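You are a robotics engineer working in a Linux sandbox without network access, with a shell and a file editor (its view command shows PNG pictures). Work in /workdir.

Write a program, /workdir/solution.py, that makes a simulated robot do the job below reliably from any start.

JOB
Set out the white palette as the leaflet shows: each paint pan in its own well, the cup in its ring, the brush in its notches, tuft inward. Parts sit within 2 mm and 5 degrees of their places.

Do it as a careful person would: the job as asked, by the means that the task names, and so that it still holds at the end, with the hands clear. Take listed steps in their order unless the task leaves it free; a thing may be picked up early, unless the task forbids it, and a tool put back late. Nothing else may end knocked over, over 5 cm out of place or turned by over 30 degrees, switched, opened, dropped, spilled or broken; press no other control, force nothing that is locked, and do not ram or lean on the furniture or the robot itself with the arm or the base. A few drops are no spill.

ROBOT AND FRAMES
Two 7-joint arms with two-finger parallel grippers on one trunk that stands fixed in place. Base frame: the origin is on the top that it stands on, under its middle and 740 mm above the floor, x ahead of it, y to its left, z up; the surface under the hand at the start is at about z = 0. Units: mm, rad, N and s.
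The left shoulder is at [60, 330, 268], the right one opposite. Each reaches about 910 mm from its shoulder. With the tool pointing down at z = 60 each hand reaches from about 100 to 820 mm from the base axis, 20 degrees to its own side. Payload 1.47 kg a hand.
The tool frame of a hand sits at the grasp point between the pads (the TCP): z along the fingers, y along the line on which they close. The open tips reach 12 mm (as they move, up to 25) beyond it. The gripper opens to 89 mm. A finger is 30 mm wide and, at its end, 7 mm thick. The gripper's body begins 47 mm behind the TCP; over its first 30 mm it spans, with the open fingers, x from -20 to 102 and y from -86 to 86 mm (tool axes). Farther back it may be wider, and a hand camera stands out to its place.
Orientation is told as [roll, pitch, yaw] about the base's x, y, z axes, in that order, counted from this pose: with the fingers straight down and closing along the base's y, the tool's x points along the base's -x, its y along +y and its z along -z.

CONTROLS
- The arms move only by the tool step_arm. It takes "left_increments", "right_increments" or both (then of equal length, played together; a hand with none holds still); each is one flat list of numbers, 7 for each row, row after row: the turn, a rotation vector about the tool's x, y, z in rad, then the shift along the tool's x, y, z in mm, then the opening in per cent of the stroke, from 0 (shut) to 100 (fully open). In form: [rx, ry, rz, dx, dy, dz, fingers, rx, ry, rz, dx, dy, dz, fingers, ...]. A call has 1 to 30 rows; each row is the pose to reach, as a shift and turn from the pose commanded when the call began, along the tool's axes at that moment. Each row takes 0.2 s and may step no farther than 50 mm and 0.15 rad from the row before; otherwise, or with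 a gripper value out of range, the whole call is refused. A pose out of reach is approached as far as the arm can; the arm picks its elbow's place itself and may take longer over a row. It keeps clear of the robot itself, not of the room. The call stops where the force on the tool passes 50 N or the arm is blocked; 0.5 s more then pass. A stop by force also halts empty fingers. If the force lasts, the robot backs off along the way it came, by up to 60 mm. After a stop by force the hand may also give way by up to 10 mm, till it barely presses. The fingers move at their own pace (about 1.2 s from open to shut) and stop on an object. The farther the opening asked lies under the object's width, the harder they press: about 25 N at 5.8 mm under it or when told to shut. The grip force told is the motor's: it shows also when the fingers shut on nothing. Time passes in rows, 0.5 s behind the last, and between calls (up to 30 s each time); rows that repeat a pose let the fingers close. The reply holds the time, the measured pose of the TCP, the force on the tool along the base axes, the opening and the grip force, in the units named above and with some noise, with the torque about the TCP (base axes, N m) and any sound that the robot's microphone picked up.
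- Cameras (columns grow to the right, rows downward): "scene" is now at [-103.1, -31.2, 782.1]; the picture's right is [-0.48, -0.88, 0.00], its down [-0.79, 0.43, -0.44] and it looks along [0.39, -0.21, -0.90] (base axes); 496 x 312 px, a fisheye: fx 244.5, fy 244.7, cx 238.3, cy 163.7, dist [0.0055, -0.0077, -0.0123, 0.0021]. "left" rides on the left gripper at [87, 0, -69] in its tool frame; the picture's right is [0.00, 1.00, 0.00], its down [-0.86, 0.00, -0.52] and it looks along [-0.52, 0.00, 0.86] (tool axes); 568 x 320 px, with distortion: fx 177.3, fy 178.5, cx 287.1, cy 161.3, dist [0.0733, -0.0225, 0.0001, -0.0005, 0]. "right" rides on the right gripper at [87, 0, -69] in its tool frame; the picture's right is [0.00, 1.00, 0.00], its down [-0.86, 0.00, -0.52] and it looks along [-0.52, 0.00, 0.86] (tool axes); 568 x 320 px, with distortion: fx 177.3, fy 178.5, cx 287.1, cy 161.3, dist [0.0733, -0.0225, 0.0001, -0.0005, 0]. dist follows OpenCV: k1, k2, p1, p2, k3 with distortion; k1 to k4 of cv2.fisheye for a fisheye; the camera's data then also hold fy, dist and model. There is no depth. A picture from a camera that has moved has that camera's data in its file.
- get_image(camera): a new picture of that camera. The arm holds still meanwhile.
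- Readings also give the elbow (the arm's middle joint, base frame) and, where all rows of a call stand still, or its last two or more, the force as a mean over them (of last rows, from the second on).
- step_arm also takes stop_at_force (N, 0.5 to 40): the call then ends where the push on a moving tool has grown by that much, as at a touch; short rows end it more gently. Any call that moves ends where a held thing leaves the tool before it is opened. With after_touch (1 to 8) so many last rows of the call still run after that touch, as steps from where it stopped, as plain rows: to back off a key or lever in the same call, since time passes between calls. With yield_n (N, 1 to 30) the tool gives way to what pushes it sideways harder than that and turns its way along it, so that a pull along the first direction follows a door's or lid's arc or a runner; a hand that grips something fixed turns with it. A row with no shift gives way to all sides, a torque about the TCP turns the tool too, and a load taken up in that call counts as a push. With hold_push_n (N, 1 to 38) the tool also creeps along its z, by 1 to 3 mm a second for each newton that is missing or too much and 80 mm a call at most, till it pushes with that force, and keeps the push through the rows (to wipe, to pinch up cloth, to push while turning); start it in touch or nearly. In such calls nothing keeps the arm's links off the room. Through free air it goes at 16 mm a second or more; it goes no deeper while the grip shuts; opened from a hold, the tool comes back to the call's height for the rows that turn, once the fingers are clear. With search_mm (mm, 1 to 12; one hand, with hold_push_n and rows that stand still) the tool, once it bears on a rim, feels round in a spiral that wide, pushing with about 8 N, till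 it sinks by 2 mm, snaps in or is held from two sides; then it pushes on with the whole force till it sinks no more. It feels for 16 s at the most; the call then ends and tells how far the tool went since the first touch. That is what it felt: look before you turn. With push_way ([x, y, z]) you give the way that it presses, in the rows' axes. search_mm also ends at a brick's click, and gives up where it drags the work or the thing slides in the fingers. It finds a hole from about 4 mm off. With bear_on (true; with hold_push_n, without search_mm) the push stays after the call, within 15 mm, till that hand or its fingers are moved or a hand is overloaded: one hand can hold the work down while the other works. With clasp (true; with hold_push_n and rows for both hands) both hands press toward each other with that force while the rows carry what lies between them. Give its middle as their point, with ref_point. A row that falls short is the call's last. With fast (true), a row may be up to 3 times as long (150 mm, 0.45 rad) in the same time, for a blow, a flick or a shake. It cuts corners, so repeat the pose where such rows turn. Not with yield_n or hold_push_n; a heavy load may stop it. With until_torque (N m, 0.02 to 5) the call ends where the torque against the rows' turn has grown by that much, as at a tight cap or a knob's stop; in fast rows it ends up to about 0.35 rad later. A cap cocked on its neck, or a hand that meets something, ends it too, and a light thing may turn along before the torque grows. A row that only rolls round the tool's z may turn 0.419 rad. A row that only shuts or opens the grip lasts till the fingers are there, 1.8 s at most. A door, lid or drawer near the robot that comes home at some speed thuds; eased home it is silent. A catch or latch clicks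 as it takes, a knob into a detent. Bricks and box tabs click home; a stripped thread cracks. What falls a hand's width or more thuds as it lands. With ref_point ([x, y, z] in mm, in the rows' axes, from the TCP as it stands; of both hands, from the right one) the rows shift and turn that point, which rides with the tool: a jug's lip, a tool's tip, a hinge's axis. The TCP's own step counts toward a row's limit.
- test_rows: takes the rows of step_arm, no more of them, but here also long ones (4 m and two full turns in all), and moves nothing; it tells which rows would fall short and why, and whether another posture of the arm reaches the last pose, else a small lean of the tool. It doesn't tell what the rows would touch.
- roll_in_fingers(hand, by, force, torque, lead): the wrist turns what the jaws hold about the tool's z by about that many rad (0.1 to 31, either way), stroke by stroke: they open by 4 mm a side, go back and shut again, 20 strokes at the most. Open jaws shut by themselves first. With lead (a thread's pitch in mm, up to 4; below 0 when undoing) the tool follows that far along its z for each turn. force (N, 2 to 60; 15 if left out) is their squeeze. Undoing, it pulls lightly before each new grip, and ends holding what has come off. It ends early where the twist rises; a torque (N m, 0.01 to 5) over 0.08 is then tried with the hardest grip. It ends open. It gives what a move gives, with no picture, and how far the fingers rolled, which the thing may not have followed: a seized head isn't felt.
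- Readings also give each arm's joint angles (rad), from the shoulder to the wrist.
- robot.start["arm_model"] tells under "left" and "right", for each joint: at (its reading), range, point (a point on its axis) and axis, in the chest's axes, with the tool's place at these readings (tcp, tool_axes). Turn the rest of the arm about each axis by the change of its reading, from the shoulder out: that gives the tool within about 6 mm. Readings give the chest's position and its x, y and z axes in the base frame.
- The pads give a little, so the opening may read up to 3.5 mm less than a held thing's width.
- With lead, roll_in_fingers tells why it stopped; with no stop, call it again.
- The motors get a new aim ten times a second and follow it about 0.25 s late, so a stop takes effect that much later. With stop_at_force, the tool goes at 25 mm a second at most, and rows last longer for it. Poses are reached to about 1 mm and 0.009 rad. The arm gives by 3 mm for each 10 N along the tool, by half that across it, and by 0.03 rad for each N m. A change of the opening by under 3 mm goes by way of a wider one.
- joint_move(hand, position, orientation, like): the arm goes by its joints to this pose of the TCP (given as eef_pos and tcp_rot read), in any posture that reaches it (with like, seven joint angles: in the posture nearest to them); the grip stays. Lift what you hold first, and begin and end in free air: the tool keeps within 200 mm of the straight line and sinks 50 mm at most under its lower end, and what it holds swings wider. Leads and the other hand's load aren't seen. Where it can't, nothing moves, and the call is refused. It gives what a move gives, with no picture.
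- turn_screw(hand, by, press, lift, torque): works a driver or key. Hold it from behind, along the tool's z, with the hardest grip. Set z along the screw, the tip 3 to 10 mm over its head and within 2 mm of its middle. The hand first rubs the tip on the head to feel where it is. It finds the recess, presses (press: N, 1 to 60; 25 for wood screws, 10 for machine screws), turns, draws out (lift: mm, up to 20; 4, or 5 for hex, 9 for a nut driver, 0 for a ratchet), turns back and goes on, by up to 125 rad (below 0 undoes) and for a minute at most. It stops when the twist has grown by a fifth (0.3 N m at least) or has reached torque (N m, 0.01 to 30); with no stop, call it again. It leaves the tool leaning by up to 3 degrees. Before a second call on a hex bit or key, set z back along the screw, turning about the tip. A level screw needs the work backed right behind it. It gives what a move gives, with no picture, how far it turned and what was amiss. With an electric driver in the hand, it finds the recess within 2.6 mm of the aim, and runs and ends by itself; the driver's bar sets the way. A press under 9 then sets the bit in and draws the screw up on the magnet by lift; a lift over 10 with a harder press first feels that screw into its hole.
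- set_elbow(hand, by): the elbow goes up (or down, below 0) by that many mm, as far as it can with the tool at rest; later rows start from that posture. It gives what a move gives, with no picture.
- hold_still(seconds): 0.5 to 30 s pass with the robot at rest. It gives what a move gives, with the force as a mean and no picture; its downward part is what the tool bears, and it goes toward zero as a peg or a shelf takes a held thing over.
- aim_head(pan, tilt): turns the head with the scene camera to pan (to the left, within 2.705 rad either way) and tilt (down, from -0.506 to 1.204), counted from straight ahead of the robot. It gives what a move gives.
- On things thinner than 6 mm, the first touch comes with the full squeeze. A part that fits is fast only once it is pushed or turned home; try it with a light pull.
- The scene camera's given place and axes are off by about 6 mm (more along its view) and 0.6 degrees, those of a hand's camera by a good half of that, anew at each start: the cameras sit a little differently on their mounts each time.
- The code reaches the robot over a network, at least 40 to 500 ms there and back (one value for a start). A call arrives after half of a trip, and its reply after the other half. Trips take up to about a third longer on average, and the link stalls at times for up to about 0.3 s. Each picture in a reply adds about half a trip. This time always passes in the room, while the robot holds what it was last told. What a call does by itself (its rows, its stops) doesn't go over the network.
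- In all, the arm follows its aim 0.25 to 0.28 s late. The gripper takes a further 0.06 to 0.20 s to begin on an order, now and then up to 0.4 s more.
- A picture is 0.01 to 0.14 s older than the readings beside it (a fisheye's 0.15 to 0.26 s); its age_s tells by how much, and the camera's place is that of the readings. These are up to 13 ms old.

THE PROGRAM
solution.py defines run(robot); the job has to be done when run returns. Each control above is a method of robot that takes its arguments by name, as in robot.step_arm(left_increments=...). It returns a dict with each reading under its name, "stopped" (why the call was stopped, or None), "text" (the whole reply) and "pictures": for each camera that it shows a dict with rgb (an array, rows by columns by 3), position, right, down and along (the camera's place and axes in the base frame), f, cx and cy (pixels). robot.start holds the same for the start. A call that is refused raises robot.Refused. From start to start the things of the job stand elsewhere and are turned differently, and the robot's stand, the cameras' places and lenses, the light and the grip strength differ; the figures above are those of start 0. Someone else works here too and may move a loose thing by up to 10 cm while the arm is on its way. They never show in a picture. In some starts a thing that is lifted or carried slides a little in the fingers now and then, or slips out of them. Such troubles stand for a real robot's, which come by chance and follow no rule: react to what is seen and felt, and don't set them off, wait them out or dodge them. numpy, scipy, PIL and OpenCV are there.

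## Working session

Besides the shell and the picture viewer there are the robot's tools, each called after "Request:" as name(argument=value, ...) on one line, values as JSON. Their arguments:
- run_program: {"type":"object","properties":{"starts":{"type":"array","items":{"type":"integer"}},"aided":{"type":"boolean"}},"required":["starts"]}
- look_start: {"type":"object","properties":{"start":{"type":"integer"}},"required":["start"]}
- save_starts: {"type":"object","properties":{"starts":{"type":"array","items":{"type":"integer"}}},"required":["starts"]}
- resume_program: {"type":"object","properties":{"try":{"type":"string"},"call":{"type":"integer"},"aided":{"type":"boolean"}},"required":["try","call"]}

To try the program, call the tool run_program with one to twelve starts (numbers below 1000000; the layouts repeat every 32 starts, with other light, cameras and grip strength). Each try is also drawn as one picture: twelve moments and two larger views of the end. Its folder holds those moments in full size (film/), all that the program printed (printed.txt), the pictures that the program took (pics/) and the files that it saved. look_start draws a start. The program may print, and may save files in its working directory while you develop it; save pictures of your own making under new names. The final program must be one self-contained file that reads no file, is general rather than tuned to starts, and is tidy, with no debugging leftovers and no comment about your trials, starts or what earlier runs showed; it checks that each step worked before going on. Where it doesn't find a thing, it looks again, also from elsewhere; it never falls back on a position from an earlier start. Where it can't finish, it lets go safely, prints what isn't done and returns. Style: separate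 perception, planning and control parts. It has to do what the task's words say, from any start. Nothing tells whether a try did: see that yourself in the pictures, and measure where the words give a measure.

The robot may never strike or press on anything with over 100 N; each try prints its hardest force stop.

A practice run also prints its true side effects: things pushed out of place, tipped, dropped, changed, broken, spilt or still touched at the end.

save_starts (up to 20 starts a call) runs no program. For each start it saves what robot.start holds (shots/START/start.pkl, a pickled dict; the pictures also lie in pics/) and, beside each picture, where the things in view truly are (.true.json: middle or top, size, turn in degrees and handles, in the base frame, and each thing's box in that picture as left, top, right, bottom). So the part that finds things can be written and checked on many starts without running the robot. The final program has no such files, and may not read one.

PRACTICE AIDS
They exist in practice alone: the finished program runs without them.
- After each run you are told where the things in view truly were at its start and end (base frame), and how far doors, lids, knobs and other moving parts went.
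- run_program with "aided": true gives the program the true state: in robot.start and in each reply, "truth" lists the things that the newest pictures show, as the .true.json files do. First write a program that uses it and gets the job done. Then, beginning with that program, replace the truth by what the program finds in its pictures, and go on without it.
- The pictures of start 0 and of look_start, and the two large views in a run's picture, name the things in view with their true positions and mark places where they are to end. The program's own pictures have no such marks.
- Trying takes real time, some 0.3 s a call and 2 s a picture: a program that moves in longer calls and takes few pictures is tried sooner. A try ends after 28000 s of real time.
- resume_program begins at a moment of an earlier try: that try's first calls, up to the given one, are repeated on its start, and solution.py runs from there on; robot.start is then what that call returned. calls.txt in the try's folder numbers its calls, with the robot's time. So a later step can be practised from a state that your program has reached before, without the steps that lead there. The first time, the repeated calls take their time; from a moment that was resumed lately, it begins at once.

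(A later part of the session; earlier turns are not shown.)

```bash
cd /workdir; cat src/p5*.py; cat dev_tail.py; cat lib.py
```

```text
# ======================================================================================
# Control
# ======================================================================================

class Setback(Exception):
    """A step did not work out; it is to be planned and tried anew."""


@dataclass
class Load:
    """A part in a hand."""
    name: str
    thing: Thing
    width: float
    pose: np.ndarray    # in the tool's frame


class Rig:
    """The robot's calls and its latest readings."""

    def __init__(self, robot):
        self.robot, self.readings = robot, robot.start
        self.lenses = {hand: np.zeros(len(LENS_SPREAD)) for hand in HANDS}
        self.fingers = dict.fromkeys(HANDS, STROKE)
        self.loads = dict.fromkeys(HANDS)

    def tool(self, hand):
        return twist(self.readings[f"{hand}_eef_pos"],
                     Rotation.from_euler("xyz", self.readings[f"{hand}_tcp_rot"]).as_rotvec()) @ TOOL_DOWN

    def joints(self, hand):
        return np.array(self.readings[f"{hand}_joint angles"])

    def opening(self, hand):
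        return self.readings[f"{hand}_gripper_width"]

    def call(self, control, **arguments):
        """Runs a control that moves something; tells whether it ran to its end."""
        try:
            self.readings = getattr(self.robot, control)(**arguments)
        except self.robot.Refused as refusal:
            raise Setback(f"{control} was refused: {refusal}") from None
        return not self.readings["stopped"]

    def rows(self, hand, goal, step, pause):
        """Rows that lead in a straight line from the tool's measured pose to a goal."""
        change = inv(self.tool(hand)) @ goal
        change = np.r_[Rotation.from_matrix(change[:3, :3]).as_rotvec(), change[:3, 3]]
        count = int(np.clip(np.ceil(max(norm(change[:3]) / 0.1, norm(change[3:]) / step)), 1, 30 - pause))
        shares = np.minimum(np.arange(1, count + pause + 1) / count, 1)
        rows = np.c_[np.outer(shares, change), np.full(len(shares), 100 * self.fingers[hand] / STROKE)]
        return {f"{hand}_increments": rows.ravel().tolist()}

    def glide(self, hand, goal, step=20.0, pause=1, **options):
        return self.call("step_arm", **self.rows(hand, goal, step, pause), **options)

    def can_glide(self, hand, goal):
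        return "fall short" not in self.robot.test_rows(**self.rows(hand, goal, 20, 0))["text"]

    def rise(self, hand, height, step=20.0):
        return self.glide(hand, raised(self.tool(hand), height), step, 0)

    def set_fingers(self, hand, opening):
        self.fingers[hand] = opening
        self.glide(hand, self.tool(hand), pause=2)

    def swing(self, hand, tool, joints):
        orientation = Rotation.from_matrix((tool @ TOOL_DOWN)[:3, :3]).as_euler("xyz")
        return self.call("joint_move", hand=hand, position=tool[:3, 3].tolist(),
                         orientation=orientation.tolist(), like=joints.tolist())

    def view(self, camera, picture=None):
        picture = picture or self.robot.get_image(camera=camera)["pictures"][camera]
        if camera not in HANDS:
            return View(picture)
        tool, load = self.tool(camera), self.loads[camera]
        return View(picture, self.lenses[camera], tool, self.opening(camera),
                    [load.thing.kind.body(tool @ load.pose)] if load else [])


class Worker:
    """Does the job step by step, and checks each step by sight and touch."""

    def __init__(self, robot):
        self.rig, self.scene = Rig(robot), Scene()
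        self.planner = Planner(robot.start, self.scene)
        self.calibrated = []
        self.hints = {}     # where a part that is missing was last known to be

    # ---- Moving ----------------------------------------------------------------------

    def arm_balls(self, hand, joints):
        arm = self.planner.arms[hand]
        return np.hstack([arm.balls(joints, self.rig.opening(hand)),
                          carry_balls(arm.tools(joints), np.array([[0, 0, 0, 45]]))])

    def follow_route(self, stance):
        """Takes an arm to a stance, round all obstacles and the other arm as it stands."""
        rig, hand, other = self.rig, stance.hand, Planner.other(stance.hand)
        arm, load = self.planner.arms[hand], rig.loads[hand]
        held = carry_balls(load.pose[None], load.thing.kind.balls)[0] if load else np.zeros((0, 4))
        way = self.planner.route(hand, rig.joints(hand), stance.joints, rig.opening(hand), held,
                                      self.arm_balls(other, rig.joints(other)[None]))
        if way is None:
            self.planner.failed.append((hand, stance.tool))
            raise Setback("no free way was found")
        postures = [rig.joints(hand)]
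        for joints in way:
            pieces = int(np.ceil(max(abs(joints - postures[-1]) / [0.8, 0.8, 0.8, 0.8, 1.5, 1.5, 3.2]) + 1e-6))
            postures += list(np.linspace(postures[-1], joints, pieces + 1)[1:])
        postures = np.array(postures[1:])
        for tool, joints in zip([*arm.tools(postures)[:-1], stance.tool], postures):
            try:
                if not rig.swing(hand, tool, joints):
                    raise Setback(f"the arm was stopped: {rig.readings['stopped']}")
            except Setback:
                self.planner.failed.append((hand, stance.tool))
                raise
            self.check_load(hand)

    def travel(self, stance):
        """Takes an arm to a stance, after the other one has made room."""
        rig, hand, other = self.rig, stance.hand, Planner.other(stance.hand)
        arm = self.planner.arms[hand]
        lowest, _ = arm.refine(raised(stance.tool, -HOVER)[None], stance.joints[None], 6)
        ends = self.arm_balls(hand, np.vstack([rig.joints(hand), stance.joints, lowest]))
        swept = self.arm_balls(hand, np.linspace(rig.joints(hand), stance.joints, 8))

        def hindrance(joints):
            waiting = self.arm_balls(other, joints[None])
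            return (np.maximum(70 - ball_gaps(ends, waiting).min(), 0) / 10
                    + np.clip(40 - ball_gaps(swept, waiting).min(), 0, 60) / 30)

        rest = min(self.planner.rests(other), key=lambda rest: rest.cost + hindrance(rest.joints))
        if rig.tool(other)[2, 3] < 300 or hindrance(rig.joints(other)) > rest.cost + hindrance(rest.joints) + 0.3:
            self.follow_route(rest)
        self.follow_route(stance)

    def park(self):
        for hand in sorted(HANDS, key=lambda hand: self.rig.tool(hand)[2, 3]):
            self.follow_route(min(self.planner.rests(hand), key=lambda rest: rest.cost))

    def settle(self, hand, goal):
        """Brings the tool to a pose as exactly as it can."""
        for _ in range(2):
            tool = self.rig.tool(hand)
            if apart(tool, goal) < 0.3 and is_near(tool, goal, 1.5, 0.7):
                break
            if not self.rig.glide(hand, goal, 4, stop_at_force=4):
                raise Setback("the hand met something")

    def check_load(self, hand):
        load = self.rig.loads[hand]
        if load and not load.width - 4.5 < self.rig.opening(hand) < load.width + 3:
            self.hints[load.name] = self.rig.tool(hand)
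            self.rig.loads[hand] = None
            self.rig.set_fingers(hand, load.width + RELEASE_PLAY)
            raise Setback("it left the fingers")

    # ---- Looking ---------------------------------------------------------------------

    def look(self, hand, for_parts=True):
        """Takes a picture with a hand's camera and brings the scene up to date."""
        scene, view = self.scene, self.rig.view(hand)
        if hand in self.calibrated:
            view.gave_palette = scene.follow_palette(view)
            scene.room.add(view)
        if for_parts:
            scene.find_parts(view)
        return view

    def look_at(self, target, distances, elevations=(90, 70), hands=HANDS):
        """Brings the camera that gets there most easily over a point; gives its hand, or None."""
        stances = [stance for hand in hands
                   for stance in self.planner.viewpoints(hand, target, distances, elevations, self.rig.opening(hand))]
        for stance in sorted(stances, key=lambda stance: stance.cost + self.planner.effort(stance, self.rig.joints(stance.hand)))[:3]:
            with contextlib.suppress(Setback):
                self.travel(stance)
                return stance.hand
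        return None

    def lookouts(self, xs, spacing):
        return [np.array([x, y, 0.0]) for x in xs for y in np.arange(self.scene.room.left - 170, -520, -spacing)]

    def survey(self):
        """Maps the room, finds the palette, calibrates the cameras on it and finds the parts."""
        rig, scene = self.rig, self.scene
        for camera, picture in rig.robot.start["pictures"].items():
            scene.room.add(rig.view(camera, picture))
        for hand in HANDS:
            rig.rise(hand, max(350 - rig.tool(hand)[2, 3], 0), 40)
        scene.room.add(rig.view("scene"))
        self.park()
        for pan in (0.7, -0.6, 0.0):
            rig.call("aim_head", pan=pan, tilt=1.0)
            scene.room.add(rig.view("scene"))
        views = []
        for target in self.lookouts([250], 210):
            hand = self.look_at(target, (400,))
            if hand:
                views.append((hand, rig.view(hand)))
                scene.room.add(views[-1][1])
        for _, view in sorted(views, key=lambda pair: abs(pair[1].origin[1] - 100)):
            if scene.find_palette(view, free_lens=True):
                break
        if scene.palette is None:
            self.search_palette(pose(250))
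        for hand in sorted(HANDS, key=lambda hand: norm(self.planner.arms[hand].base - scene.palette[:3, 3])):
            views += [(hand, view) for view in self.calibrate(hand)]
        if not self.calibrated:
            raise Setback("no camera could be calibrated on the palette")
        for hand, view in sorted(views, key=lambda pair: pair[0] in self.calibrated):
            scene.find_parts(view)
        scene.room.rebuild()

    def calibrate(self, hand):
        """Corrects a hand's camera by pictures of the palette from several sides; gives those pictures."""
        rig, scene = self.rig, self.scene
        views, visited = [], []
        for _ in range(10):
            stances = self.planner.viewpoints(hand, carry(scene.palette, [0, 0, PLATE_TOP]), (185, 260), (90, 62))
            stance = self.planner.most_different(stances, visited)
            if stance is None or len(views) == 5:
                break
            visited.append(stance)
            try:
                self.travel(stance)
            except Setback:
                continue
            view = rig.view(hand)
            scene.room.add(view)
            fit = fit_palette(views + [view], scene.palette, scene.covering, (8, 6, 4, 3, 2, 1.5), free_lens=True)
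            if fit.holds:
                views.append(view)
                rig.lenses[hand][:] = fit.lens
                scene.move_palette(fit.pose)
            else:
                before = scene.palette
                if scene.find_palette(view, free_lens=True) and (len(views) < 2 or not is_near(before, scene.palette, 10, 3)):
                    views, visited = [view], [stance]
                else:
                    scene.move_palette(before)
        if len(views) >= 4:
            self.calibrated.append(hand)
        return views

    def search(self, around, is_found, hands=HANDS):
        """Looks over the table, first where something was last known to be, until it is found."""
        def nearest_first(targets):
            return sorted(targets, key=lambda target: norm(target[:2] - around[:2, 3]))

        for targets, distances in [([around[:3, 3] * [1, 1, 0]], (260, 330)),
                                   (nearest_first(self.lookouts([250], 210)), (400,)),
                                   (nearest_first(self.lookouts([90, 420], 170)), (260, 330))]:
            for target in targets:
                hand = self.look_at(target, distances, hands=hands)
                if hand and is_found(hand):
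                    return True
        return False

    def search_palette(self, around, hands=HANDS):
        def is_found(hand):
            if hand in self.calibrated:
                return self.look(hand, for_parts=False).gave_palette
            return self.scene.find_palette(self.rig.view(hand), free_lens=True)

        if not self.search(around, is_found, hands):
            raise Setback("the palette was not found")

    def locate(self, name):
        def is_found(hand):
            view = self.look(hand)
            if name not in self.scene.named():
                self.scene.find_parts(view, on_palette=True)
            return name in self.scene.named()

        if name not in self.scene.named() and not self.search(self.hints.get(name, self.scene.palette), is_found):
            raise Setback("it was not found")
        self.hints[name] = self.scene.named()[name].pose
        return self.scene.named()[name]

    # ---- Taking ----------------------------------------------------------------------

    def refuse(self, stance, why):
        self.planner.failed.append((stance.hand, stance.tool))
        raise Setback(why)

    def take(self, name, thing, grip):
        rig, scene, hand = self.rig, self.scene, grip.take.hand
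        play = APPROACH_PLAY if self.planner.surface_under(thing.pose) == 0 else RELEASE_PLAY
        rig.set_fingers(hand, grip.width + play)
        self.travel(grip.take)
        planned = thing.pose
        view = self.look(hand)
        if scene.named().get(name) is not thing or not scene.measure(thing, view):
            raise Setback("it is no longer there")
        if not is_near(planned, thing.pose, 6, 8):
            raise Setback("it is not where it was")
        goal = thing.pose @ grip.hold
        if not rig.can_glide(hand, goal):
            self.refuse(grip.take, "the grip is out of reach")
        if not (rig.glide(hand, raised(goal, 12), 10, 0, stop_at_force=4) and rig.glide(hand, goal, 4, stop_at_force=4)):
            self.refuse(grip.take, "the fingers met something")
        rig.set_fingers(hand, 0)
        if not grip.width - 4.5 < rig.opening(hand) < grip.width + 3:
            rig.set_fingers(hand, grip.width + play)
            raise Setback("the fingers did not close on it")
        scene.things.remove(thing)
        rig.loads[hand] = Load(name, thing, grip.width, squared(inv(rig.tool(hand)) @ thing.pose, inv(grip.hold)))
        rig.rise(hand, HOVER, 15)
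        self.check_load(hand)

    # ---- Putting ---------------------------------------------------------------------

    def let_go(self, hand):
        rig, load = self.rig, self.rig.loads[hand]
        rig.set_fingers(hand, load.width + RELEASE_PLAY)
        rig.loads[hand] = None
        rig.rise(hand, HOVER, 10)

    def put_down(self, stance):
        """Sets the held part on the table under a stance, where it is loose again."""
        rig, hand = self.rig, stance.hand
        load = rig.loads[hand]
        self.travel(stance)
        view = self.look(hand)
        spot = raised(stance.tool, -HOVER) @ load.pose
        if not view.shows_bare(carry(spot, load.thing.kind.outline * [1, 1, 0]) * [1, 1, 0]):
            self.refuse(stance, "the spot for it is taken")
        if rig.glide(hand, raised(stance.tool, 8 - HOVER), 10, 0, stop_at_force=4):
            rig.glide(hand, raised(stance.tool, -4 - HOVER), 1.5, 0, stop_at_force=3)
        self.check_load(hand)
        lying = rig.tool(hand) @ load.pose
        load.thing.pose = pose(*lying[:2, 3], load.thing.kind.lying, yaw_of(lying))
        self.scene.things.append(load.thing)
        self.let_go(hand)

    def put_aside(self, hand):
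        """Sets the held part on the nearest free spot of the table."""
        load = self.rig.loads[hand]
        kind = load.thing.kind
        for spot in self.planner.free_spots(kind, self.rig.tool(hand)):
            (stance, _), = self.planner.puts(hand, kind, spot, [inv(load.pose)], load.width)
            if stance.cost < np.inf:
                return self.put_down(stance)
        raise Setback("there is no free spot to put it down")

    def aim(self, hand, name):
        """Looks at the palette; gives the tool's pose that seats the held part, or None."""
        load = self.rig.loads[hand]
        view = self.look(hand, for_parts=False)
        if view.gave_palette:
            return turned_like(load.thing.kind, self.scene.place(name), view.tool @ load.pose) @ inv(load.pose)
        return None

    def approach(self, hand, name):
        """Brings the held part just over its place, wherever the palette is by then; gives the pose that seats it."""
        rig, scene, load = self.rig, self.scene, self.rig.loads[hand]
        kind = load.thing.kind
        for _ in range(5):
            (stance, _), = self.planner.puts(hand, kind, scene.place(name), [inv(load.pose)], load.width)
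            if stance.cost == np.inf:
                raise Setback("its place cannot be reached with this grip")
            self.travel(stance)
            seat = self.aim(hand, name)
            if seat is None:
                self.search_palette(scene.palette, [hand])
            elif is_near(raised(seat, HOVER), stance.tool, 8, 6):
                if not rig.can_glide(hand, seat):
                    self.refuse(stance, "its place is out of reach")
                if not rig.glide(hand, raised(seat, kind.sink + 5), 10, stop_at_force=4):
                    raise Setback("the way down to its place is not free")
                return seat
        raise Setback("the palette could not be made out")

    def lower(self, hand, seat, sink):
        """Lowers the held part gently from just over a seat; tells how far short of it the part stops."""
        rig = self.rig
        self.settle(hand, raised(seat, sink + 2))
        rig.glide(hand, raised(seat, -3), 1, 0, stop_at_force=3)
        self.check_load(hand)
        return rig.tool(hand)[2, 3] - seat[2, 3]

    def seat(self, hand, name):
        """Lowers the held part into its place, and lets go if it has gone all the way in."""
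        rig, kind = self.rig, KINDS[name]
        seat = self.approach(hand, name)
        sideways = [(0, 0), (0.9, 0), (-0.9, 0), (0, 0.9), (0, -0.9), (1.8, 0), (-1.8, 0)]
        for x, y in sideways:
            short = self.lower(hand, pose(*(pose(yaw=yaw_of(seat @ TOOL_DOWN))[:2, :2] @ (x, y))) @ seat, kind.sink)
            debug('seat', name, (x, y), round(short, 1), (inv(seat) @ rig.tool(hand))[:3, 3], rig.readings[hand + '_ft_force'], rig.readings['stopped'] is not None)
            if short < 1.8:
                self.let_go(hand)
                self.scene.seated.add(name)
                return
            rig.rise(hand, max(kind.sink + 2.5 - short, 2), 4)
        raise Setback("it does not go into its place")

    # ---- The job ---------------------------------------------------------------------

    def inspect(self, names, views):
        """Measures seated parts in views of the palette; those that are out of place count as loose again."""
        scene = self.scene
        for name in names:
            kind, place = KINDS[name], scene.place(name)
            others = [KINDS[other].body(scene.place(other)) for other in scene.seated if other != name]
            fit = fit_part(kind, views, place, (3, 3, 2, 4, 4, 6), masked=others, rough=False)
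            debug('inspect', name, fit and ((inv(place) @ fit.pose)[:3, 3], np.array(difference(place, fit.pose)), round(fit.score, 2), is_convincing(kind, fit)))

    def set_out(self, name):
        """Brings one part to its place, by way of a spot on the table if one grip can't do it."""
        scene, planner = self.scene, self.planner
        while name not in scene.seated:
            thing = self.locate(name)
            grip = planner.grip(thing, scene.place(name), self.calibrated)
            if grip:
                self.take(name, thing, grip)
                self.seat(grip.take.hand, name)
                self.inspect([name], [self.look(grip.take.hand)])
            else:
                grip = planner.relay(thing, scene.place(name), self.calibrated)
                if not grip:
                    raise Setback("it cannot be reached")
                self.take(name, thing, grip)
                self.put_down(grip.put)

    def recover(self):
        """Brings the hands up from the table and empties them."""
        for hand in HANDS:
            with contextlib.suppress(Setback):
                self.check_load(hand)
            height = self.rig.tool(hand)[2, 3]
            if height < HOVER + 15:
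                self.rig.rise(hand, HOVER + 35 - height, 10)
            if self.rig.loads[hand]:
                self.put_aside(hand)

    def persist(self, what, step, tries):
        """Runs a step again after each setback; tells whether it worked in the end."""
        for _ in range(tries):
            try:
                self.recover()
                step()
                return True
            except Setback as setback:
                print(f"{what}: {setback}")
        return False

    def work(self):
        if self.persist("survey", self.survey, 3):
            debug('survey', self.calibrated, self.scene.palette[:2, 3], yaw_of(self.scene.palette), {h: l * [1, 1, 1, 1e3, 1e3, 1e3, 100, 1, 1] for h, l in self.rig.lenses.items()}, len(self.scene.things), [n for n in PLACES if n not in self.scene.named()])
            for name in PLACES:
                self.persist(name, functools.partial(self.set_out, name), 8)
            views = [self.look(self.look_at(self.scene.palette[:3, 3], (d,), hands=self.calibrated)) for d in (190, 240)]
            self.inspect(self.scene.seated, views)
        self.persist("parking", self.park, 3)
        missing = [name for name in PLACES if name not in self.scene.seated]
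        print("Not in place: " + ", ".join(missing) if missing else "The palette is set out.")


def run(robot):
    Worker(robot).work()


import pickle, time, traceback
np.set_printoptions(precision=1, suppress=True, linewidth=200)
_n=[0,0]
_lines=[]
def debug(*a):
    open('debug.txt','a').write(f'[c{_n[0]} p{_n[1]}] '+' '.join(str(x) for x in a)+'\n')
_print=print
def print(*a):
    debug('>>',*a);_print(f'[c{_n[0]} p{_n[1]}]',*a)
class Rec:
    def __init__(s,r): s.r=r;s.start=r.start;s.Refused=r.Refused
    def __getattr__(s,name):
        def f(**kw):
            _n[0]+=1
            try: rep=getattr(s.r,name)(**kw)
            except s.Refused as e:
                debug('REFUSED',name,str(e)[:300]);raise
            if name=='test_rows':
                if 'every row' not in rep['text']: debug('TEST',rep['text'][:300])
            elif name!='get_image':
                h=kw.get('hand') or ('left' if 'left_increments' in kw else 'right')
                dq=abs(np.array(kw['like'])-rep[h+'_joint angles']).max() if 'like' in kw else 0
                snd=[l for l in rep['text'].split('\n') if 'sound' in l.lower() or 'heard' in l.lower()]
                open('moves.txt','a').write(f"[c{_n[0]} p{_n[1]}] t{rep['clock']} {name} {h} {rep[h+'_eef_pos']} w{rep[h+'_gripper_width']} F{rep[h+'_ft_force']} q{rep[h+'_joint angles']} dq{dq:.2f} {rep['stopped'] or ''} {snd or ''}\n")
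                if dq>.3: debug('POSTURE',h,round(dq,2))
                if snd: debug('SOUND',snd)
                if rep['stopped'] and kw.get('stop_at_force')!=3: debug('STOP',name,h,rep[h+'_eef_pos'],rep['stopped'][:120])
            return rep
        return f
_view=Rig.view
def _logged(self,camera,picture=None):
    v=_view(self,camera,picture);w=_W[0]
    pickle.dump(dict(cam=camera,pic=v.picture,last={k:x for k,x in self.readings.items() if k not in('pictures','arm_model')},lens=v.lens.copy(),load=v.load,held=self.loads.get(camera) and self.loads[camera].pose,
        palette=w.scene.palette,seated=set(w.scene.seated),things=[(['pan','cup','brush'][[PAN,CUP,BRUSH].index(t.kind)],t.pose,t.tones[:]) for t in w.scene.things],call=_n[0]),open('views.pkl','ab'))
    _n[1]+=1;return v
Rig.view=_logged
_W=[None]
_take=Worker.take
def _t(self,name,thing,grip):
    debug('TAKE',name,thing.pose[:3,3],round(yaw_of(thing.pose)),grip.take.hand,'w',grip.width,'lean',round(tilt_of(grip.take.tool@TOOL_DOWN)),'cost',round(grip.take.cost,1),round(grip.put.cost,1),'things',len(self.scene.things))
    return _take(self,name,thing,grip)
Worker.take=_t
def run(robot):
    t0=time.process_time();_W[0]=Worker(Rec(robot))
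    try: _W[0].work()
    except Exception: print(traceback.format_exc())
    sc=_W[0].scene
    if sc.palette is not None: print('palette',sc.palette[:2,3],round(yaw_of(sc.palette),1),'cpu',round(time.process_time()-t0),'clock',_W[0].rig.readings['clock'])
import glob,os
_d=os.path.dirname(os.path.abspath(__file__))
exec(compile(''.join(open(f).read() for f in sorted(glob.glob(_d+'/src/p*.py'))),'sol','exec'))
import pickle,json,time,sys
np.set_printoptions(precision=2,suppress=True,linewidth=170)
def tool_of(r,h):
    T=np.eye(4);T[:3,:3]=Rotation.from_euler('xyz',r[h+'_tcp_rot']).as_matrix();T[:3,3]=r[h+'_eef_pos'];return T@TOOL_DOWN
def logview(l,lens=None):
    h=l['cam'];return View(l['pic'],lens,tool_of(l['last'],h),l['last'][h+'_gripper_width'])
def startviews(s):
    d=pickle.load(open(f'{_d}/shots/{s}/start.pkl','rb'));th={}
    for f in glob.glob(f'{_d}/shots/{s}/pics/*.true.json'):
        for t in json.load(open(f))['things']: th[t['name']]=t
    return d,{c:View(d['pictures'][c],None,*((tool_of(d,c),d[c+'_gripper_width']) if c!='scene' else ())) for c in d['pictures']},th
def sheet(ims,cols,out='v/a.png'):
    ims=list(ims)
    while len(ims)%cols: ims.append(ims[0]*0)
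    cv2.imwrite(out,np.vstack([np.hstack(ims[i:i+cols]) for i in range(0,len(ims),cols)]))
def bgr(v,s=1): return cv2.resize(np.ascontiguousarray(v.picture['rgb'][...,::-1]),None,fx=s,fy=s,interpolation=cv2.INTER_CUBIC)
def draw(im,v,bodies,s=1,col=(0,255,255)):
    for b in bodies:
        uv=np.clip((v.project(b)+.5)*s-.5,-3000,3000);cv2.polylines(im,[cv2.convexHull(np.int32(uv*16))],True,col,1,cv2.LINE_AA,4)
def load_views(run):
    L=[]
    with open(f'{_d}/runs/{run}/views.pkl','rb') as f:
        while True:
            try: L.append(pickle.load(f))
            except EOFError: break
    for l in L:
        h=l['cam']
        l['v']=View(l['pic']) if h=='scene' else View(l['pic'],l['lens'].copy(),tool_of(l['last'],h),l['last'][h+'_gripper_width'],l['load'])
    return L
def crop(v,pt,bodies=(),half=45,s=4,gain=1.):
    im=np.clip(bgr(v,s)*gain,0,255).astype(np.uint8)
    draw(im,v,bodies,s)
    c=np.int32(v.project(np.array(pt,float))*s);im=cv2.copyMakeBorder(im,*[half*s]*4,cv2.BORDER_CONSTANT)
    c=np.clip(c,0,[im.shape[1]-2*half*s,im.shape[0]-2*half*s])
    return im[c[1]:c[1]+2*half*s,c[0]:c[0]+2*half*s].copy()
def label(im,t): cv2.putText(im,str(t),(3,14),0,.45,(0,0,255),1,cv2.LINE_AA);return im
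```

```bash
cd /workdir; cat exp1.py; ls runs; tail -n 30 runs/$(ls runs | tail -1)/debug.txt | cut -c1-220
```

```text
def work(self):
    self.survey();sc,rig,P=self.scene,self.rig,self.planner
    for name in('yellow','grey','blue','cup'):
        for rep in range(2):
            th=self.locate(name);k=th.kind;rows=[]
            h=min(HANDS,key=lambda h:abs(norm(P.arms[h].base-th.pose[:3,3])-430))
            rig.set_fingers(h,40)
            try:
              for yaw in(0,90,180,270):
                st=P.takes(h,th,np.array([holding(k,yaw,19,0,k.tips)]),19)[0]
                if st.cost==np.inf: continue
                self.travel(st);v=self.look(h)
                if th not in sc.things or not sc.measure(th,v): raise Setback('moved')
                rows.append((yaw_of(v.tool@TOOL_DOWN),*th.pose[:2,3]))
            except Setback: continue
            r=np.array(rows)
            if len(r)>1:
                A=np.vstack([np.hstack([np.eye(2),pose(yaw=y)[:2,:2]]) for y in r[:,0]]);x=np.linalg.lstsq(A,r[:,1:].ravel(),rcond=None)[0]
                print(name,h,len(r),'pos',x[:2],'bias %.2f %.2f'%tuple(x[2:]),'rms %.2f'%(A@x-r[:,1:].ravel()).std())
            break
    for name in('yellow','cup'):
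        for rep in range(4):
            try:
                self.recover();th=self.locate(name);g=P.grip(th,sc.place(name),self.calibrated);self.take(name,th,g);h=g.take.hand
                seat=self.approach(h,name);break
            except Setback as e: print(e)
        k=th.kind;Y=pose(yaw=yaw_of(seat@TOOL_DOWN))[:2,:2]
        def rep(t): print(name,t,((rig.tool(h)-seat)[:2,3]@Y),'z %.1f'%(rig.tool(h)-seat)[2,3],rig.readings[h+'_ft_force'],rig.readings[h+'_moment'])
        def up(): rig.glide(h,raised(rig.tool(h),k.sink+3-(rig.tool(h)-seat)[2,3]),4)
        for xy in[(x,0) for x in(-3,-2,-1.3,-.6,0,.6,1.3,2,3)]+[(0,y) for y in(-2,-1,1,2)]:
            self.lower(h,pose(*(Y@xy))@seat,k.sink);rep(xy);up()
        for xy in[(-1.3,0),(2,0),(0,1.5)]:
            self.lower(h,pose(*(Y@xy))@seat,k.sink);rep(xy)
            rig.glide(h,rig.tool(h),pause=9,hold_push_n=10,yield_n=1);rep('push10 yield');up()
        for xy in[(-2.5,0),(2.5,1)]:
            self.lower(h,pose(*(Y@xy))@seat,k.sink);rep(xy)
            rig.glide(h,rig.tool(h),pause=2,hold_push_n=8,search_mm=4);rep('search');debug(rig.readings['text'][:400],rig.readings['stopped']);up()
        v=self.look(h,False);print('palette',sc.palette[:2,3],yaw_of(sc.palette))
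        self.seat(h,name)
Worker.work=work
002_start1
003_start0
004_start0
005_start0
006_start0
007_start0
008_start0
008_start1
009_start3
009_start6
[c125 p35] >> yellow (0.6, 0) [ 0.8 -0.1] z 2.9 [-0.9, 0.6, -0.6] [-0.02, 0.0, 0.01]
[c129 p35] >> yellow (1.3, 0) [ 0.7 -0. ] z 2.3 [-0.2, 0.4, -0.8] [-0.01, -0.01, -0.02]
[c132 p35] >> yellow (2, 0) [2.4 0.2] z 3.9 [0.0, 0.7, 0.0] [0.0, 0.02, 0.01]
[c136 p35] >> yellow (3, 0) [3.2 0.1] z 4.1 [-0.5, -0.5, 0.0] [0.0, 0.0, -0.02]
[c140 p35] >> yellow (0, -2) [-0.3 -0.8] z 2.7 [-0.7, -0.4, 0.5] [-0.01, -0.02, 0.05]
[c143 p35] >> yellow (0, -1) [-0.  -0.8] z 0.0 [-0.2, -0.5, -0.3] [0.01, 0.02, -0.03]
[c147 p35] >> yellow (0, 1) [-0.5  1.2] z 3.6 [-0.5, 0.8, 0.6] [0.0, -0.03, -0.01]
[c151 p35] >> yellow (0, 2) [-0.4  2.5] z 3.8 [-0.1, 0.3, -0.1] [0.0, -0.01, -0.01]
[c154 p35] >> yellow (-1.3, 0) [-0.8 -0. ] z 3.4 [-1.1, 0.9, 0.9] [-0.02, -0.02, -0.03]
[c155 p35] >> yellow push10 yield [ 0.2 -0.4] z -0.3 [-1.4, 0.3, 7.8] [0.03, 0.15, -0.01]
[c159 p35] >> yellow (2, 0) [2.2 0.5] z 3.8 [0.1, 0.5, 0.1] [0.01, -0.04, 0.02]
[c160 p35] >> yellow push10 yield [1.  1.3] z 3.2 [0.2, -1.4, 8.8] [-0.11, 0.02, -0.01]
[c164 p35] >> yellow (0, 1.5) [-0.2  1.5] z 3.4 [-0.5, 0.1, 0.4] [0.0, 0.0, -0.02]
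[c165 p35] >> yellow push10 yield [-0.4  1.6] z 3.2 [0.6, 0.4, 10.1] [-0.05, 0.02, -0.02]
[c167 p35] STOP step_arm left [282.7, -7.0, 49.4] stopped in row 3 (left hand): the force on the tool changed by as much as was asked; the commanded pose now lies on the 
[c167 p35] >> Traceback (most recent call last):
  File "solution.py", line 1687, in run
    try: _W[0].work()
         ~~~~~~~~~~^^
  File "solution.py", line 1727, in work
    self.lower(h,pose(*(Y@xy))@seat,k.sink);rep(xy)
    ~~~~~~~~~~^^^^^^^^^^^^^^^^^^^^^^^^^^^^^
  File "solution.py", line 1557, in lower
    self.settle(hand, raised(seat, sink + 2))
    ~~~~~~~~~~~^^^^^^^^^^^^^^^^^^^^^^^^^^^^^^
  File "solution.py", line 1328, in settle
    raise Setback("the hand met something")
<run_path>.Setback: the hand met something

[c167 p35] >> palette [279.1 104.8] 90.4 cpu 58 clock 320.7
```

```bash
cd /workdir; cat t5.py; cat t_det.py; grep -n "grey" runs/008_start0/debug.txt | head -12 | cut -c1-200; grep -n "survey" runs/*/debug.txt | cut -c1-400
```

```text
from lib import *
ims=[]
for cx,cy,z in[(103,-25,21),(-55,52,30),(-55,52,16)]:
  row=[]
  for run in('009_start3','009_start6','008_start1'):
    L=load_views(run);acc=[]
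    lens={l['cam']:l['lens'] for l in L[:26]};pal=L[23]['palette']
    for l in L[10:23]:
        v=l['v']
        if v.tool is None or v.tool[2,3]>260: continue
        v.lens=lens[l['cam']];f=fit_palette([v],pal,lambda v,f:[])
        if not f.holds: continue
        g=Grid((cx-50,cy-30),(cx+50,cy+30),.2);P=carry(f.pose,g.at(z))
        if v.sample(~v.hidden,P).mean()<.98: continue
        im=v.sample(v.balanced.mean(2),P);acc.append(im/np.median(im))
    m=np.mean(acc,0);im=cv2.cvtColor(np.uint8(np.clip((m-.6)*480,0,255)).T[::-1].copy(),cv2.COLOR_GRAY2BGR)
    if cx>0:
        for r in(20.5,23.5): cv2.circle(im,(250,149),int(r*5),(0,0,255),1)
    else:
        cv2.line(im,(0,149),(500,149),(0,0,255));[cv2.line(im,(250+d*5,100),(250+d*5,200),(0,0,255)) for d in(-35,35)]
    ims.append(label(im,f'{run} {len(acc)}'))
sheet(ims,3)
from lib import *
ims=[];T=[];C={}
for s in map(int,sys.argv[1:]):
    d,V,th=startviews(s)
    for h in HANDS:
        v=V[h];o=v.origin;g=Grid(np.maximum(o[:2]-380,[-60,-900]),np.minimum(o[:2]+380,[650,1200]),2.)
        t0=time.time();im=bgr(v,1.);got=set()
        for kind in(PAN,CUP,BRUSH):
            for p in SUGGEST[kind](v,g,15 if kind is BRUSH else 0):
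                if v.range_to(p)>520: continue
                a=np.linspace(0,6.28,24)[None,:-1];ring=np.stack([p[0,3]+40*np.cos(a),p[1,3]+40*np.sin(a),0*a],-1)
                if v.sample(v.table,ring).mean()<.2: continue
                f=fit_part(kind,[v],p)
                if f is None: continue
                key={PAN:'pan',CUP:'cup',BRUSH:'colour brush'}[kind]
                near=min([t for t in th.values() if key in t['name']]+[dict(centre=[9999,0,0],name='',yaw=0)],key=lambda t:norm(np.array(t['centre'][:2])-f.pose[:2,3]));e=f.pose[:2,3]-near['centre'][:2]
                ok=norm(e)<19;cv=is_convincing(kind,f)
                if ok and cv:
                    got.add(near['name'])
                    if kind is PAN:
                        C.setdefault(near['name'].split()[0],[]).append(f.colours[2]);dy=(yaw_of(f.pose)-near['yaw']+90)%180-90
                        if abs(dy)>4: print('  yaw off',s,h,near['name'],round(dy),round(f.score,2))
                if ok!=cv: print(s,h,key,'REJECTED '+near['name'] if ok else 'FALSE',f.pose[:2,3].round(),'sc %.2f'%f.score,'rng %d'%v.range_to(p),f.colours.round().astype(int).tolist())
                if cv: draw(im,v,[carry(f.pose,l) for l in kind.layers[::2]],1.,(0,255,255) if ok else (0,0,255))
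        for n,t in th.items():
            c=np.array(t['centre'])
            if any(k in n for k in('pan','cup','colour brush')) and n not in got and norm(c-o)<480 and abs(c-o)[:2].max()<350 and v.shows(c+box(40,40,0,0)).all(): print(s,h,'MISSED',n,c)
        T.append(time.time()-t0);ims.append(im)
print('time',np.mean(T))
for k,c in C.items(): c=np.array(c);print(k,len(c),np.median(c,0).round(),tone(c).std(0),[list(PAINTS)[i] for i in norm(tone(c)[:,None]-PAINT_TONES,axis=2).argmin(1) if list(PAINTS)[i]!=k])
sheet(ims[:12],3)
191:[c1029 p260] TAKE grey [470.3 294.4   0. ] 55 left w 19 lean 0 cost 0.1 0.2 things 16
192:[c1045 p264] aim grey (np.float64(4.0313960133327065), np.float64(9.544138971112059)) [0.7 4.  0. ] [0.6 0.9 0.2]
193:[c1045 p264] >> grey: it slid in the fingers
194:[c1053 p264] TAKE grey [ 299.9 -341.5    0. ] -180 left w 19 lean 12 cost 1.1 0.1 things 16
195:[c1056 p265] >> grey: it is not quite where it was thought to be
196:[c1056 p265] TAKE grey [ 299.4 -335.9    0. ] -179 left w 19 lean 0 cost 0.8 0.2 things 16
197:[c1059 p266] >> grey: it is no longer there
198:[c1059 p266] >> grey: it cannot be reached
199:[c1059 p266] >> grey: it cannot be reached
200:[c1059 p266] >> grey: it cannot be reached
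201:[c1059 p266] >> grey: it cannot be reached
202:[c1059 p266] >> grey: it cannot be reached
runs/008_start0/debug.txt:1:[c55 p22] survey ['right', 'left'] [270.   -2.2] -90.80787082898536 {'left': array([-0.2, -1.3,  5.1, -3.9,  3.7, -2.9,  0.5, -0.5, -0.1]), 'right': array([ 0.3, -5.3,  2.6, -3.3, -1.4,  6.9,  0.4, -0.7, -0.4])} 15 []
runs/008_start1/debug.txt:2:[c54 p22] survey ['left', 'right'] [244.9  26.3] 179.12450396500154 {'left': array([  1. ,  -2.5, -16.8,  -2. ,   1.9,  12.1,  -0.1,  -0.2,  -0.4]), 'right': array([-4.4,  1.5, -2.6,  0.5,  3. , -0.8,  0.3, -0.2, -0.9])} 14 []
```

```bash
cd /workdir; cat runs/009_start3/debug.txt | cut -c1-170; head -32 runs/009_start6/debug.txt | cut -c1-170
```

```text
[c66 p25] >> yellow left 3 pos [525.7 235.4] bias -0.46 0.14 rms 0.16
[c80 p29] >> grey right 4 pos [308.7 187. ] bias -0.05 0.08 rms 0.12
[c93 p32] >> blue left 3 pos [ 191.5 -271.6] bias -0.60 0.15 rms 0.02
[c111 p36] >> cup right 4 pos [189.8 228.7] bias -0.32 0.12 rms 0.08
[c111 p36] TAKE yellow [525.  235.5   0. ] 91 left w 30 lean 0 cost 0.1 0.4 things 15
[c122 p37] >> the fingers did not close on it
[c123 p37] TAKE yellow [525.9 236.    0. ] 91 left w 30 lean 0 cost 0.1 0.4 things 15
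[c126 p38] >> it is no longer there
[c126 p38] TAKE yellow [485.8 274.4   0. ] 95 left w 19 lean 0 cost 0.1 0.2 things 16
[c142 p40] >> yellow (-3, 0) [-2.2 -0.3] z 4.1 [-0.4, -0.4, 0.0] [0.0, -0.05, 0.0]
[c146 p40] >> yellow (-2, 0) [-1.3 -0.1] z 3.7 [-0.5, 0.1, 0.0] [-0.02, 0.0, 0.0]
[c148 p40] >> yellow (-1.3, 0) [-1.4 -0.1] z 4.0 [0.3, -0.1, 0.4] [-0.06, 0.04, -0.01]
[c152 p40] >> yellow (-0.6, 0) [ 0.5 -0.4] z 2.6 [0.8, 0.7, 0.3] [0.0, -0.03, -0.02]
[c156 p40] >> yellow (0, 0) [ 0.4 -0.2] z 2.5 [0.4, 0.5, 0.5] [0.0, -0.06, 0.0]
[c160 p40] >> yellow (0.6, 0) [0.4 0.2] z 0.0 [0.1, 0.7, 0.2] [-0.04, -0.03, -0.02]
[c164 p40] >> yellow (1.3, 0) [1.6 0.2] z 2.9 [0.4, -0.2, 0.2] [-0.02, 0.03, 0.02]
[c168 p40] >> yellow (2, 0) [1.3 0. ] z 3.0 [-0.8, 0.1, 0.9] [-0.01, -0.02, -0.01]
[c172 p40] >> yellow (3, 0) [ 3.3 -0.4] z 4.1 [-0.7, -0.2, 0.7] [0.02, 0.0, 0.0]
[c176 p40] >> yellow (0, -2) [ 0.5 -2.3] z 4.1 [-0.2, 0.8, 0.4] [-0.02, -0.04, 0.0]
[c180 p40] >> yellow (0, -1) [-0.6 -0.5] z 4.1 [0.0, 1.0, -0.4] [0.05, -0.02, -0.02]
[c184 p40] >> yellow (0, 1) [0.3 1.7] z 3.9 [-1.0, -0.1, -0.4] [0.01, -0.04, 0.03]
[c186 p40] >> yellow (0, 2) [1.4 0.4] z 3.1 [-0.8, -0.8, -0.6] [-0.03, -0.03, 0.03]
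[c190 p40] >> yellow (-1.3, 0) [-1.4 -0.5] z 4.1 [0.0, 0.4, 0.2] [0.01, 0.04, -0.03]
[c191 p40] >> yellow push10 yield [0.2 0.3] z -0.2 [-0.9, 1.6, 11.0] [0.01, 0.04, -0.03]
[c195 p40] >> yellow (2, 0) [ 1.5 -0.1] z 3.9 [-0.2, 0.6, 0.7] [0.03, 0.0, 0.0]
[c196 p40] >> yellow push10 yield [ 0.6 -0.6] z -0.1 [-0.3, 0.9, 11.1] [0.04, 0.08, -0.03]
[c200 p40] >> yellow (0, 1.5) [0.3 0.4] z 0.2 [0.2, -0.2, 0.6] [-0.04, 0.0, -0.02]
[c201 p40] >> yellow push10 yield [0.8 0. ] z -0.2 [-0.8, -0.5, 10.4] [0.0, -0.02, -0.01]
[c205 p40] >> yellow (-2.5, 0) [-2.  -0.1] z 4.0 [0.3, -0.6, 0.9] [0.02, 0.04, -0.01]
[c206 p40] STOP step_arm left [330.8, 105.5, 42.5] stopped in row 3 (left hand): it sank and bears again, or is held from two sides; the commanded pose is now the measure
[c206 p40] >> yellow search [-1.2  1. ] z -0.1 [0.2, 0.5, 1.6] [0.03, 0.0, 0.0]
[c206 p40] clock: 433.8
left_eef_pos: [330.8, 105.5, 42.5]
left_tcp_rot: [-0.003, -0.002, 0.019]
left_ft_force: [0.2, 0.5, 1.6]
left_mean force: [-0.27, -0.45, 7.51]
left_moment: [0.03, 0.0, 0.0]
left_gripper_width: 18.9
left_grip_force: 27.5
left_joint angles: [0.707, 0.0, -0.014, 2.679, 0.003, 0.457, -2.435]
left_elbow: [101.9, 295.3, 561.2]
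right_eef_pos: [360.1, -330.2, 370.1]
right_tcp_rot: [0.002, 0.00 stopped in row 3 (left hand): it sank and bears again, or is held from two sides; the commanded pose is now the measured one
[c210 p40] >> yellow (2.5, 1) [2.4 0.8] z 3.8 [-0.1, -1.0, -0.2] [0.0, 0.0, 0.02]
[c211 p40] STOP step_arm left [330.5, 104.7, 42.6] stopped in row 3 (left hand): it sank and bears again, or is held from two sides; the commanded pose is now the measure
[c211 p40] >> yellow search [-1.5  0.2] z 0.0 [0.5, 1.2, 0.3] [0.05, -0.03, -0.02]
[c211 p40] clock: 452.4
left_eef_pos: [330.5, 104.7, 42.6]
left_tcp_rot: [0.001, -0.002, 0.035]
left_ft_force: [0.5, 1.2, 0.3]
left_mean force: [0.07, -0.22, 7.72]
left_moment: [0.05, -0.03, -0.02]
left_gripper_width: 18.9
left_grip_force: 28.0
left_joint angles: [0.695, 0.003, 0.0, 2.674, -0.005, 0.464, -2.407]
left_elbow: [98.1, 297.0, 561.0]
right_eef_pos: [360.1, -330.3, 370.1]
right_tcp_rot: [0.002, 0.0 stopped in row 3 (left hand): it sank and bears again, or is held from two sides; the commanded pose is now the measured one
[c213 p41] >> palette [331.6  -7. ] -88.67891387108395
[c220 p42] seat yellow (0, 0) -0.2 [-0.5 -0.1  0.2] [-0.2, -1.1, 0.5] True
[c222 p42] TAKE cup [189.7 229.    0. ] 0 right w 40 lean 0 cost 0.1 0.5 things 15
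[c240 p44] >> cup (-3, 0) [-4.   0.4] z 5.0 [1.0, 0.9, 0.2] [-0.01, 0.02, -0.01]
[c243 p44] >> cup (-2, 0) [-2.2 -0.4] z 5.1 [-0.4, 0.3, 0.1] [-0.01, -0.02, 0.03]
[c247 p44] >> cup (-1.3, 0) [-2.5  0.3] z 5.1 [-0.2, -0.3, -0.5] [-0.01, -0.02, -0.02]
[c251 p44] >> cup (-0.6, 0) [-0.5  0.4] z 3.2 [-1.2, 2.5, 0.2] [0.03, 0.02, 0.03]
[c255 p44] >> cup (0, 0) [0.1 0.5] z 1.5 [0.0, 0.3, 0.2] [0.0, -0.02, -0.01]
[c259 p44] >> cup (0.6, 0) [0.5 0.7] z 2.3 [0.4, 0.2, 0.6] [0.0, -0.03, 0.01]
[c262 p44] >> cup (1.3, 0) [1.6 0.8] z 0.8 [-0.4, -0.5, -0.2] [0.0, 0.04, 0.01]
[c266 p44] >> cup (2, 0) [ 2.1 -0.7] z 4.9 [-0.7, -0.2, 0.2] [0.0, -0.03, 0.02]
[c270 p44] >> cup (3, 0) [3.6 0. ] z 4.9 [-0.4, -0.8, 0.3] [-0.01, -0.03, 0.0]
[c274 p44] >> cup (0, -2) [-1.  -2.2] z 4.8 [-0.5, 0.7, -0.3] [0.02, -0.02, -0.03]
[c277 p44] >> cup (0, -1) [ 0.6 -0.9] z 4.9 [-0.2, 1.0, -0.9] [-0.01, -0.03, -0.01]
[c281 p44] >> cup (0, 1) [0.3 1.1] z 1.3 [0.1, 0.2, -0.3] [0.02, -0.01, -0.01]
[c284 p44] >> cup (0, 2) [0.3 1.8] z 0.7 [0.0, 0.2, 0.2] [0.05, 0.06, -0.01]
[c288 p44] >> cup (-1.3, 0) [-1.2 -1. ] z 4.7 [0.1, 0.4, 0.3] [0.0, -0.02, 0.02]
[c289 p44] >> cup push10 yield [-0.3 -1.7] z 4.5 [-1.5, -0.6, 10.5] [-0.05, -0.13, -0.01]
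[c292 p44] >> cup (2, 0) [ 3.  -0.5] z 4.6 [0.4, 1.2, -0.1] [0.01, 0.01, 0.01]
[c293 p44] >> cup push10 yield [ 2.7 -0.6] z 4.2 [-1.5, -0.5, 9.9] [0.02, -0.12, -0.01]
[c297 p44] >> cup (0, 1.5) [0.6 1.6] z 0.2 [0.3, -0.1, -0.3] [0.02, -0.01, 0.02]
[c298 p44] >> cup push10 yield [1.2 0.8] z -0.4 [-0.2, 0.6, 6.6] [0.08, -0.05, -0.01]
[c302 p44] >> cup (-2.5, 0) [-2.3  0.2] z 4.6 [0.3, -0.1, -0.5] [-0.01, -0.01, 0.02]
[c303 p44] STOP step_arm right [304.3, -110.8, 53.7] stopped in row 3 (right hand): it sank and bears again, or is held from two sides; the commanded pose is now the meas
[c303 p44] >> cup search [1.1 4.4] z -0.3 [-0.3, -1.1, 0.2] [0.0, 0.0, 0.02]
[c303 p44] clock: 623.0
left_eef_pos: [360.4, 330.2, 369.9]
left_tcp_rot: [0.005, -0.004, 3.14]
left_ft_force: [-0.5, 0.3, 0.2]
left_mean force: [-0.05, -0.02, -0.03]
left_moment: [0.0, -0.02, 0.0]
left_gripper_width: 24.7
left_grip_force: 0.1
left_joint angles: [-0.014, -0.585, 0.007, 2.161, 0.009, 1.569, -0.01]
left_elbow: [-58.1, 328.3, 541.1]
right_eef_pos: [304.3, -110.8, 53.7]
right_tcp_rot: [-0.019, - stopped in row 3 (right hand): it sank and bears again, or is held from two sides; the commanded pose is now the measured one
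[c307 p44] >> cup (2.5, 1) [2.3 1.9] z 2.0 [0.1, -0.7, -0.8] [0.0, 0.01, 0.01]
[c308 p44] >> cup search [-0.9  8.2] z -1.2 [7.8, -6.0, 8.8] [-0.03, -0.19, -0.02]
[c308 p44] clock: 647.3
left_eef_pos: [360.4, 330.2, 369.9]
left_tcp_rot: [0.005, -0.004, 3.14]
left_ft_force: [0.1, 0.1, 0.1]
left_mean force: [-0.01, 0.01, -0.03]
left_moment: [-0.01, -0.01, -0.02]
left_gripper_width: 24.7
left_grip_force: 0.1
left_joint angles: [-0.014, -0.585, 0.007, 2.161, 0.009, 1.569, -0.01]
left_elbow: [-58.1, 328.3, 541.1]
right_eef_pos: [300.5, -112.9, 52.8]
right_tcp_rot: [0.0, -0 None
[c310 p45] >> palette [327.5 -12.3] -90.90992666446876
[c317 p46] seat cup (0, 0) 3.7 [ 0.   0.3 -3.7] [-0.8, -0.5, 0.7] True
[c321 p46] seat cup (0.9, 0) 3.8 [-0.7 -1.3 -3.8] [0.3, -0.7, -0.3] True
[c325 p46] seat cup (-0.9, 0) 3.7 [ 1.1  0.  -3.7] [0.5, 0.3, 0.5] True
[c329 p46] seat cup (0, 0.9) 1.2 [-1.   0.8 -1.2] [-0.6, 1.6, 0.2] True
[c331 p46] >> palette [327.6 -12.7] -90.9 cpu 81 clock 682.0
[c63 p27] >> yellow left 4 pos [333.1 484.9] bias -0.93 0.44 rms 0.13
[c75 p31] >> blue right 4 pos [ 356.3 -334. ] bias 0.11 0.08 rms 0.17
[c76 p31] TAKE yellow [332.8 485.7   0. ] 56 left w 19 lean 0 cost 0.2 0.2 things 20
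[c86 p32] STOP joint_move left [364.0, 255.8, 107.0] stopped (left hand): the held thing left the tool; the commanded pose is now the measured one
[c86 p32] >> the arm was stopped: stopped (left hand): the held thing left the tool; the commanded pose is now the measured one
[c89 p33] TAKE yellow [372.6 313.8   0. ] 111 left w 19 lean 0 cost 0.2 0.2 things 20
[c105 p35] >> yellow (-3, 0) [-2.9  0.2] z 4.0 [0.4, 0.0, 0.2] [0.03, -0.01, -0.03]
[c109 p35] >> yellow (-2, 0) [-2.6  0.2] z 3.8 [-0.2, 0.3, 0.3] [0.01, 0.04, -0.03]
[c113 p35] >> yellow (-1.3, 0) [-1.   0.4] z 3.7 [-0.2, 0.3, 0.4] [-0.02, 0.02, 0.02]
[c117 p35] >> yellow (-0.6, 0) [-0.6 -0.4] z 2.9 [-0.2, 0.4, 1.0] [0.03, 0.0, 0.04]
[c121 p35] >> yellow (0, 0) [-0.3 -0.6] z 2.6 [-0.2, 0.1, -0.5] [0.0, 0.0, 0.02]
[c125 p35] >> yellow (0.6, 0) [ 0.8 -0.1] z 2.9 [-0.9, 0.6, -0.6] [-0.02, 0.0, 0.01]
[c129 p35] >> yellow (1.3, 0) [ 0.7 -0. ] z 2.3 [-0.2, 0.4, -0.8] [-0.01, -0.01, -0.02]
[c132 p35] >> yellow (2, 0) [2.4 0.2] z 3.9 [0.0, 0.7, 0.0] [0.0, 0.02, 0.01]
[c136 p35] >> yellow (3, 0) [3.2 0.1] z 4.1 [-0.5, -0.5, 0.0] [0.0, 0.0, -0.02]
[c140 p35] >> yellow (0, -2) [-0.3 -0.8] z 2.7 [-0.7, -0.4, 0.5] [-0.01, -0.02, 0.05]
[c143 p35] >> yellow (0, -1) [-0.  -0.8] z 0.0 [-0.2, -0.5, -0.3] [0.01, 0.02, -0.03]
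[c147 p35] >> yellow (0, 1) [-0.5  1.2] z 3.6 [-0.5, 0.8, 0.6] [0.0, -0.03, -0.01]
[c151 p35] >> yellow (0, 2) [-0.4  2.5] z 3.8 [-0.1, 0.3, -0.1] [0.0, -0.01, -0.01]
[c154 p35] >> yellow (-1.3, 0) [-0.8 -0. ] z 3.4 [-1.1, 0.9, 0.9] [-0.02, -0.02, -0.03]
[c155 p35] >> yellow push10 yield [ 0.2 -0.4] z -0.3 [-1.4, 0.3, 7.8] [0.03, 0.15, -0.01]
[c159 p35] >> yellow (2, 0) [2.2 0.5] z 3.8 [0.1, 0.5, 0.1] [0.01, -0.04, 0.02]
[c160 p35] >> yellow push10 yield [1.  1.3] z 3.2 [0.2, -1.4, 8.8] [-0.11, 0.02, -0.01]
[c164 p35] >> yellow (0, 1.5) [-0.2  1.5] z 3.4 [-0.5, 0.1, 0.4] [0.0, 0.0, -0.02]
[c165 p35] >> yellow push10 yield [-0.4  1.6] z 3.2 [0.6, 0.4, 10.1] [-0.05, 0.02, -0.02]
[c167 p35] STOP step_arm left [282.7, -7.0, 49.4] stopped in row 3 (left hand): the force on the tool changed by as much as was asked; the commanded pose now lies on the 
[c167 p35] >> Traceback (most recent call last):
  File "solution.py", line 1687, in run
    try: _W[0].work()
         ~~~~~~~~~~^^
  File "solution.py", line 1727, in work
    self.lower(h,pose(*(Y@xy))@seat,k.sink);rep(xy)
```

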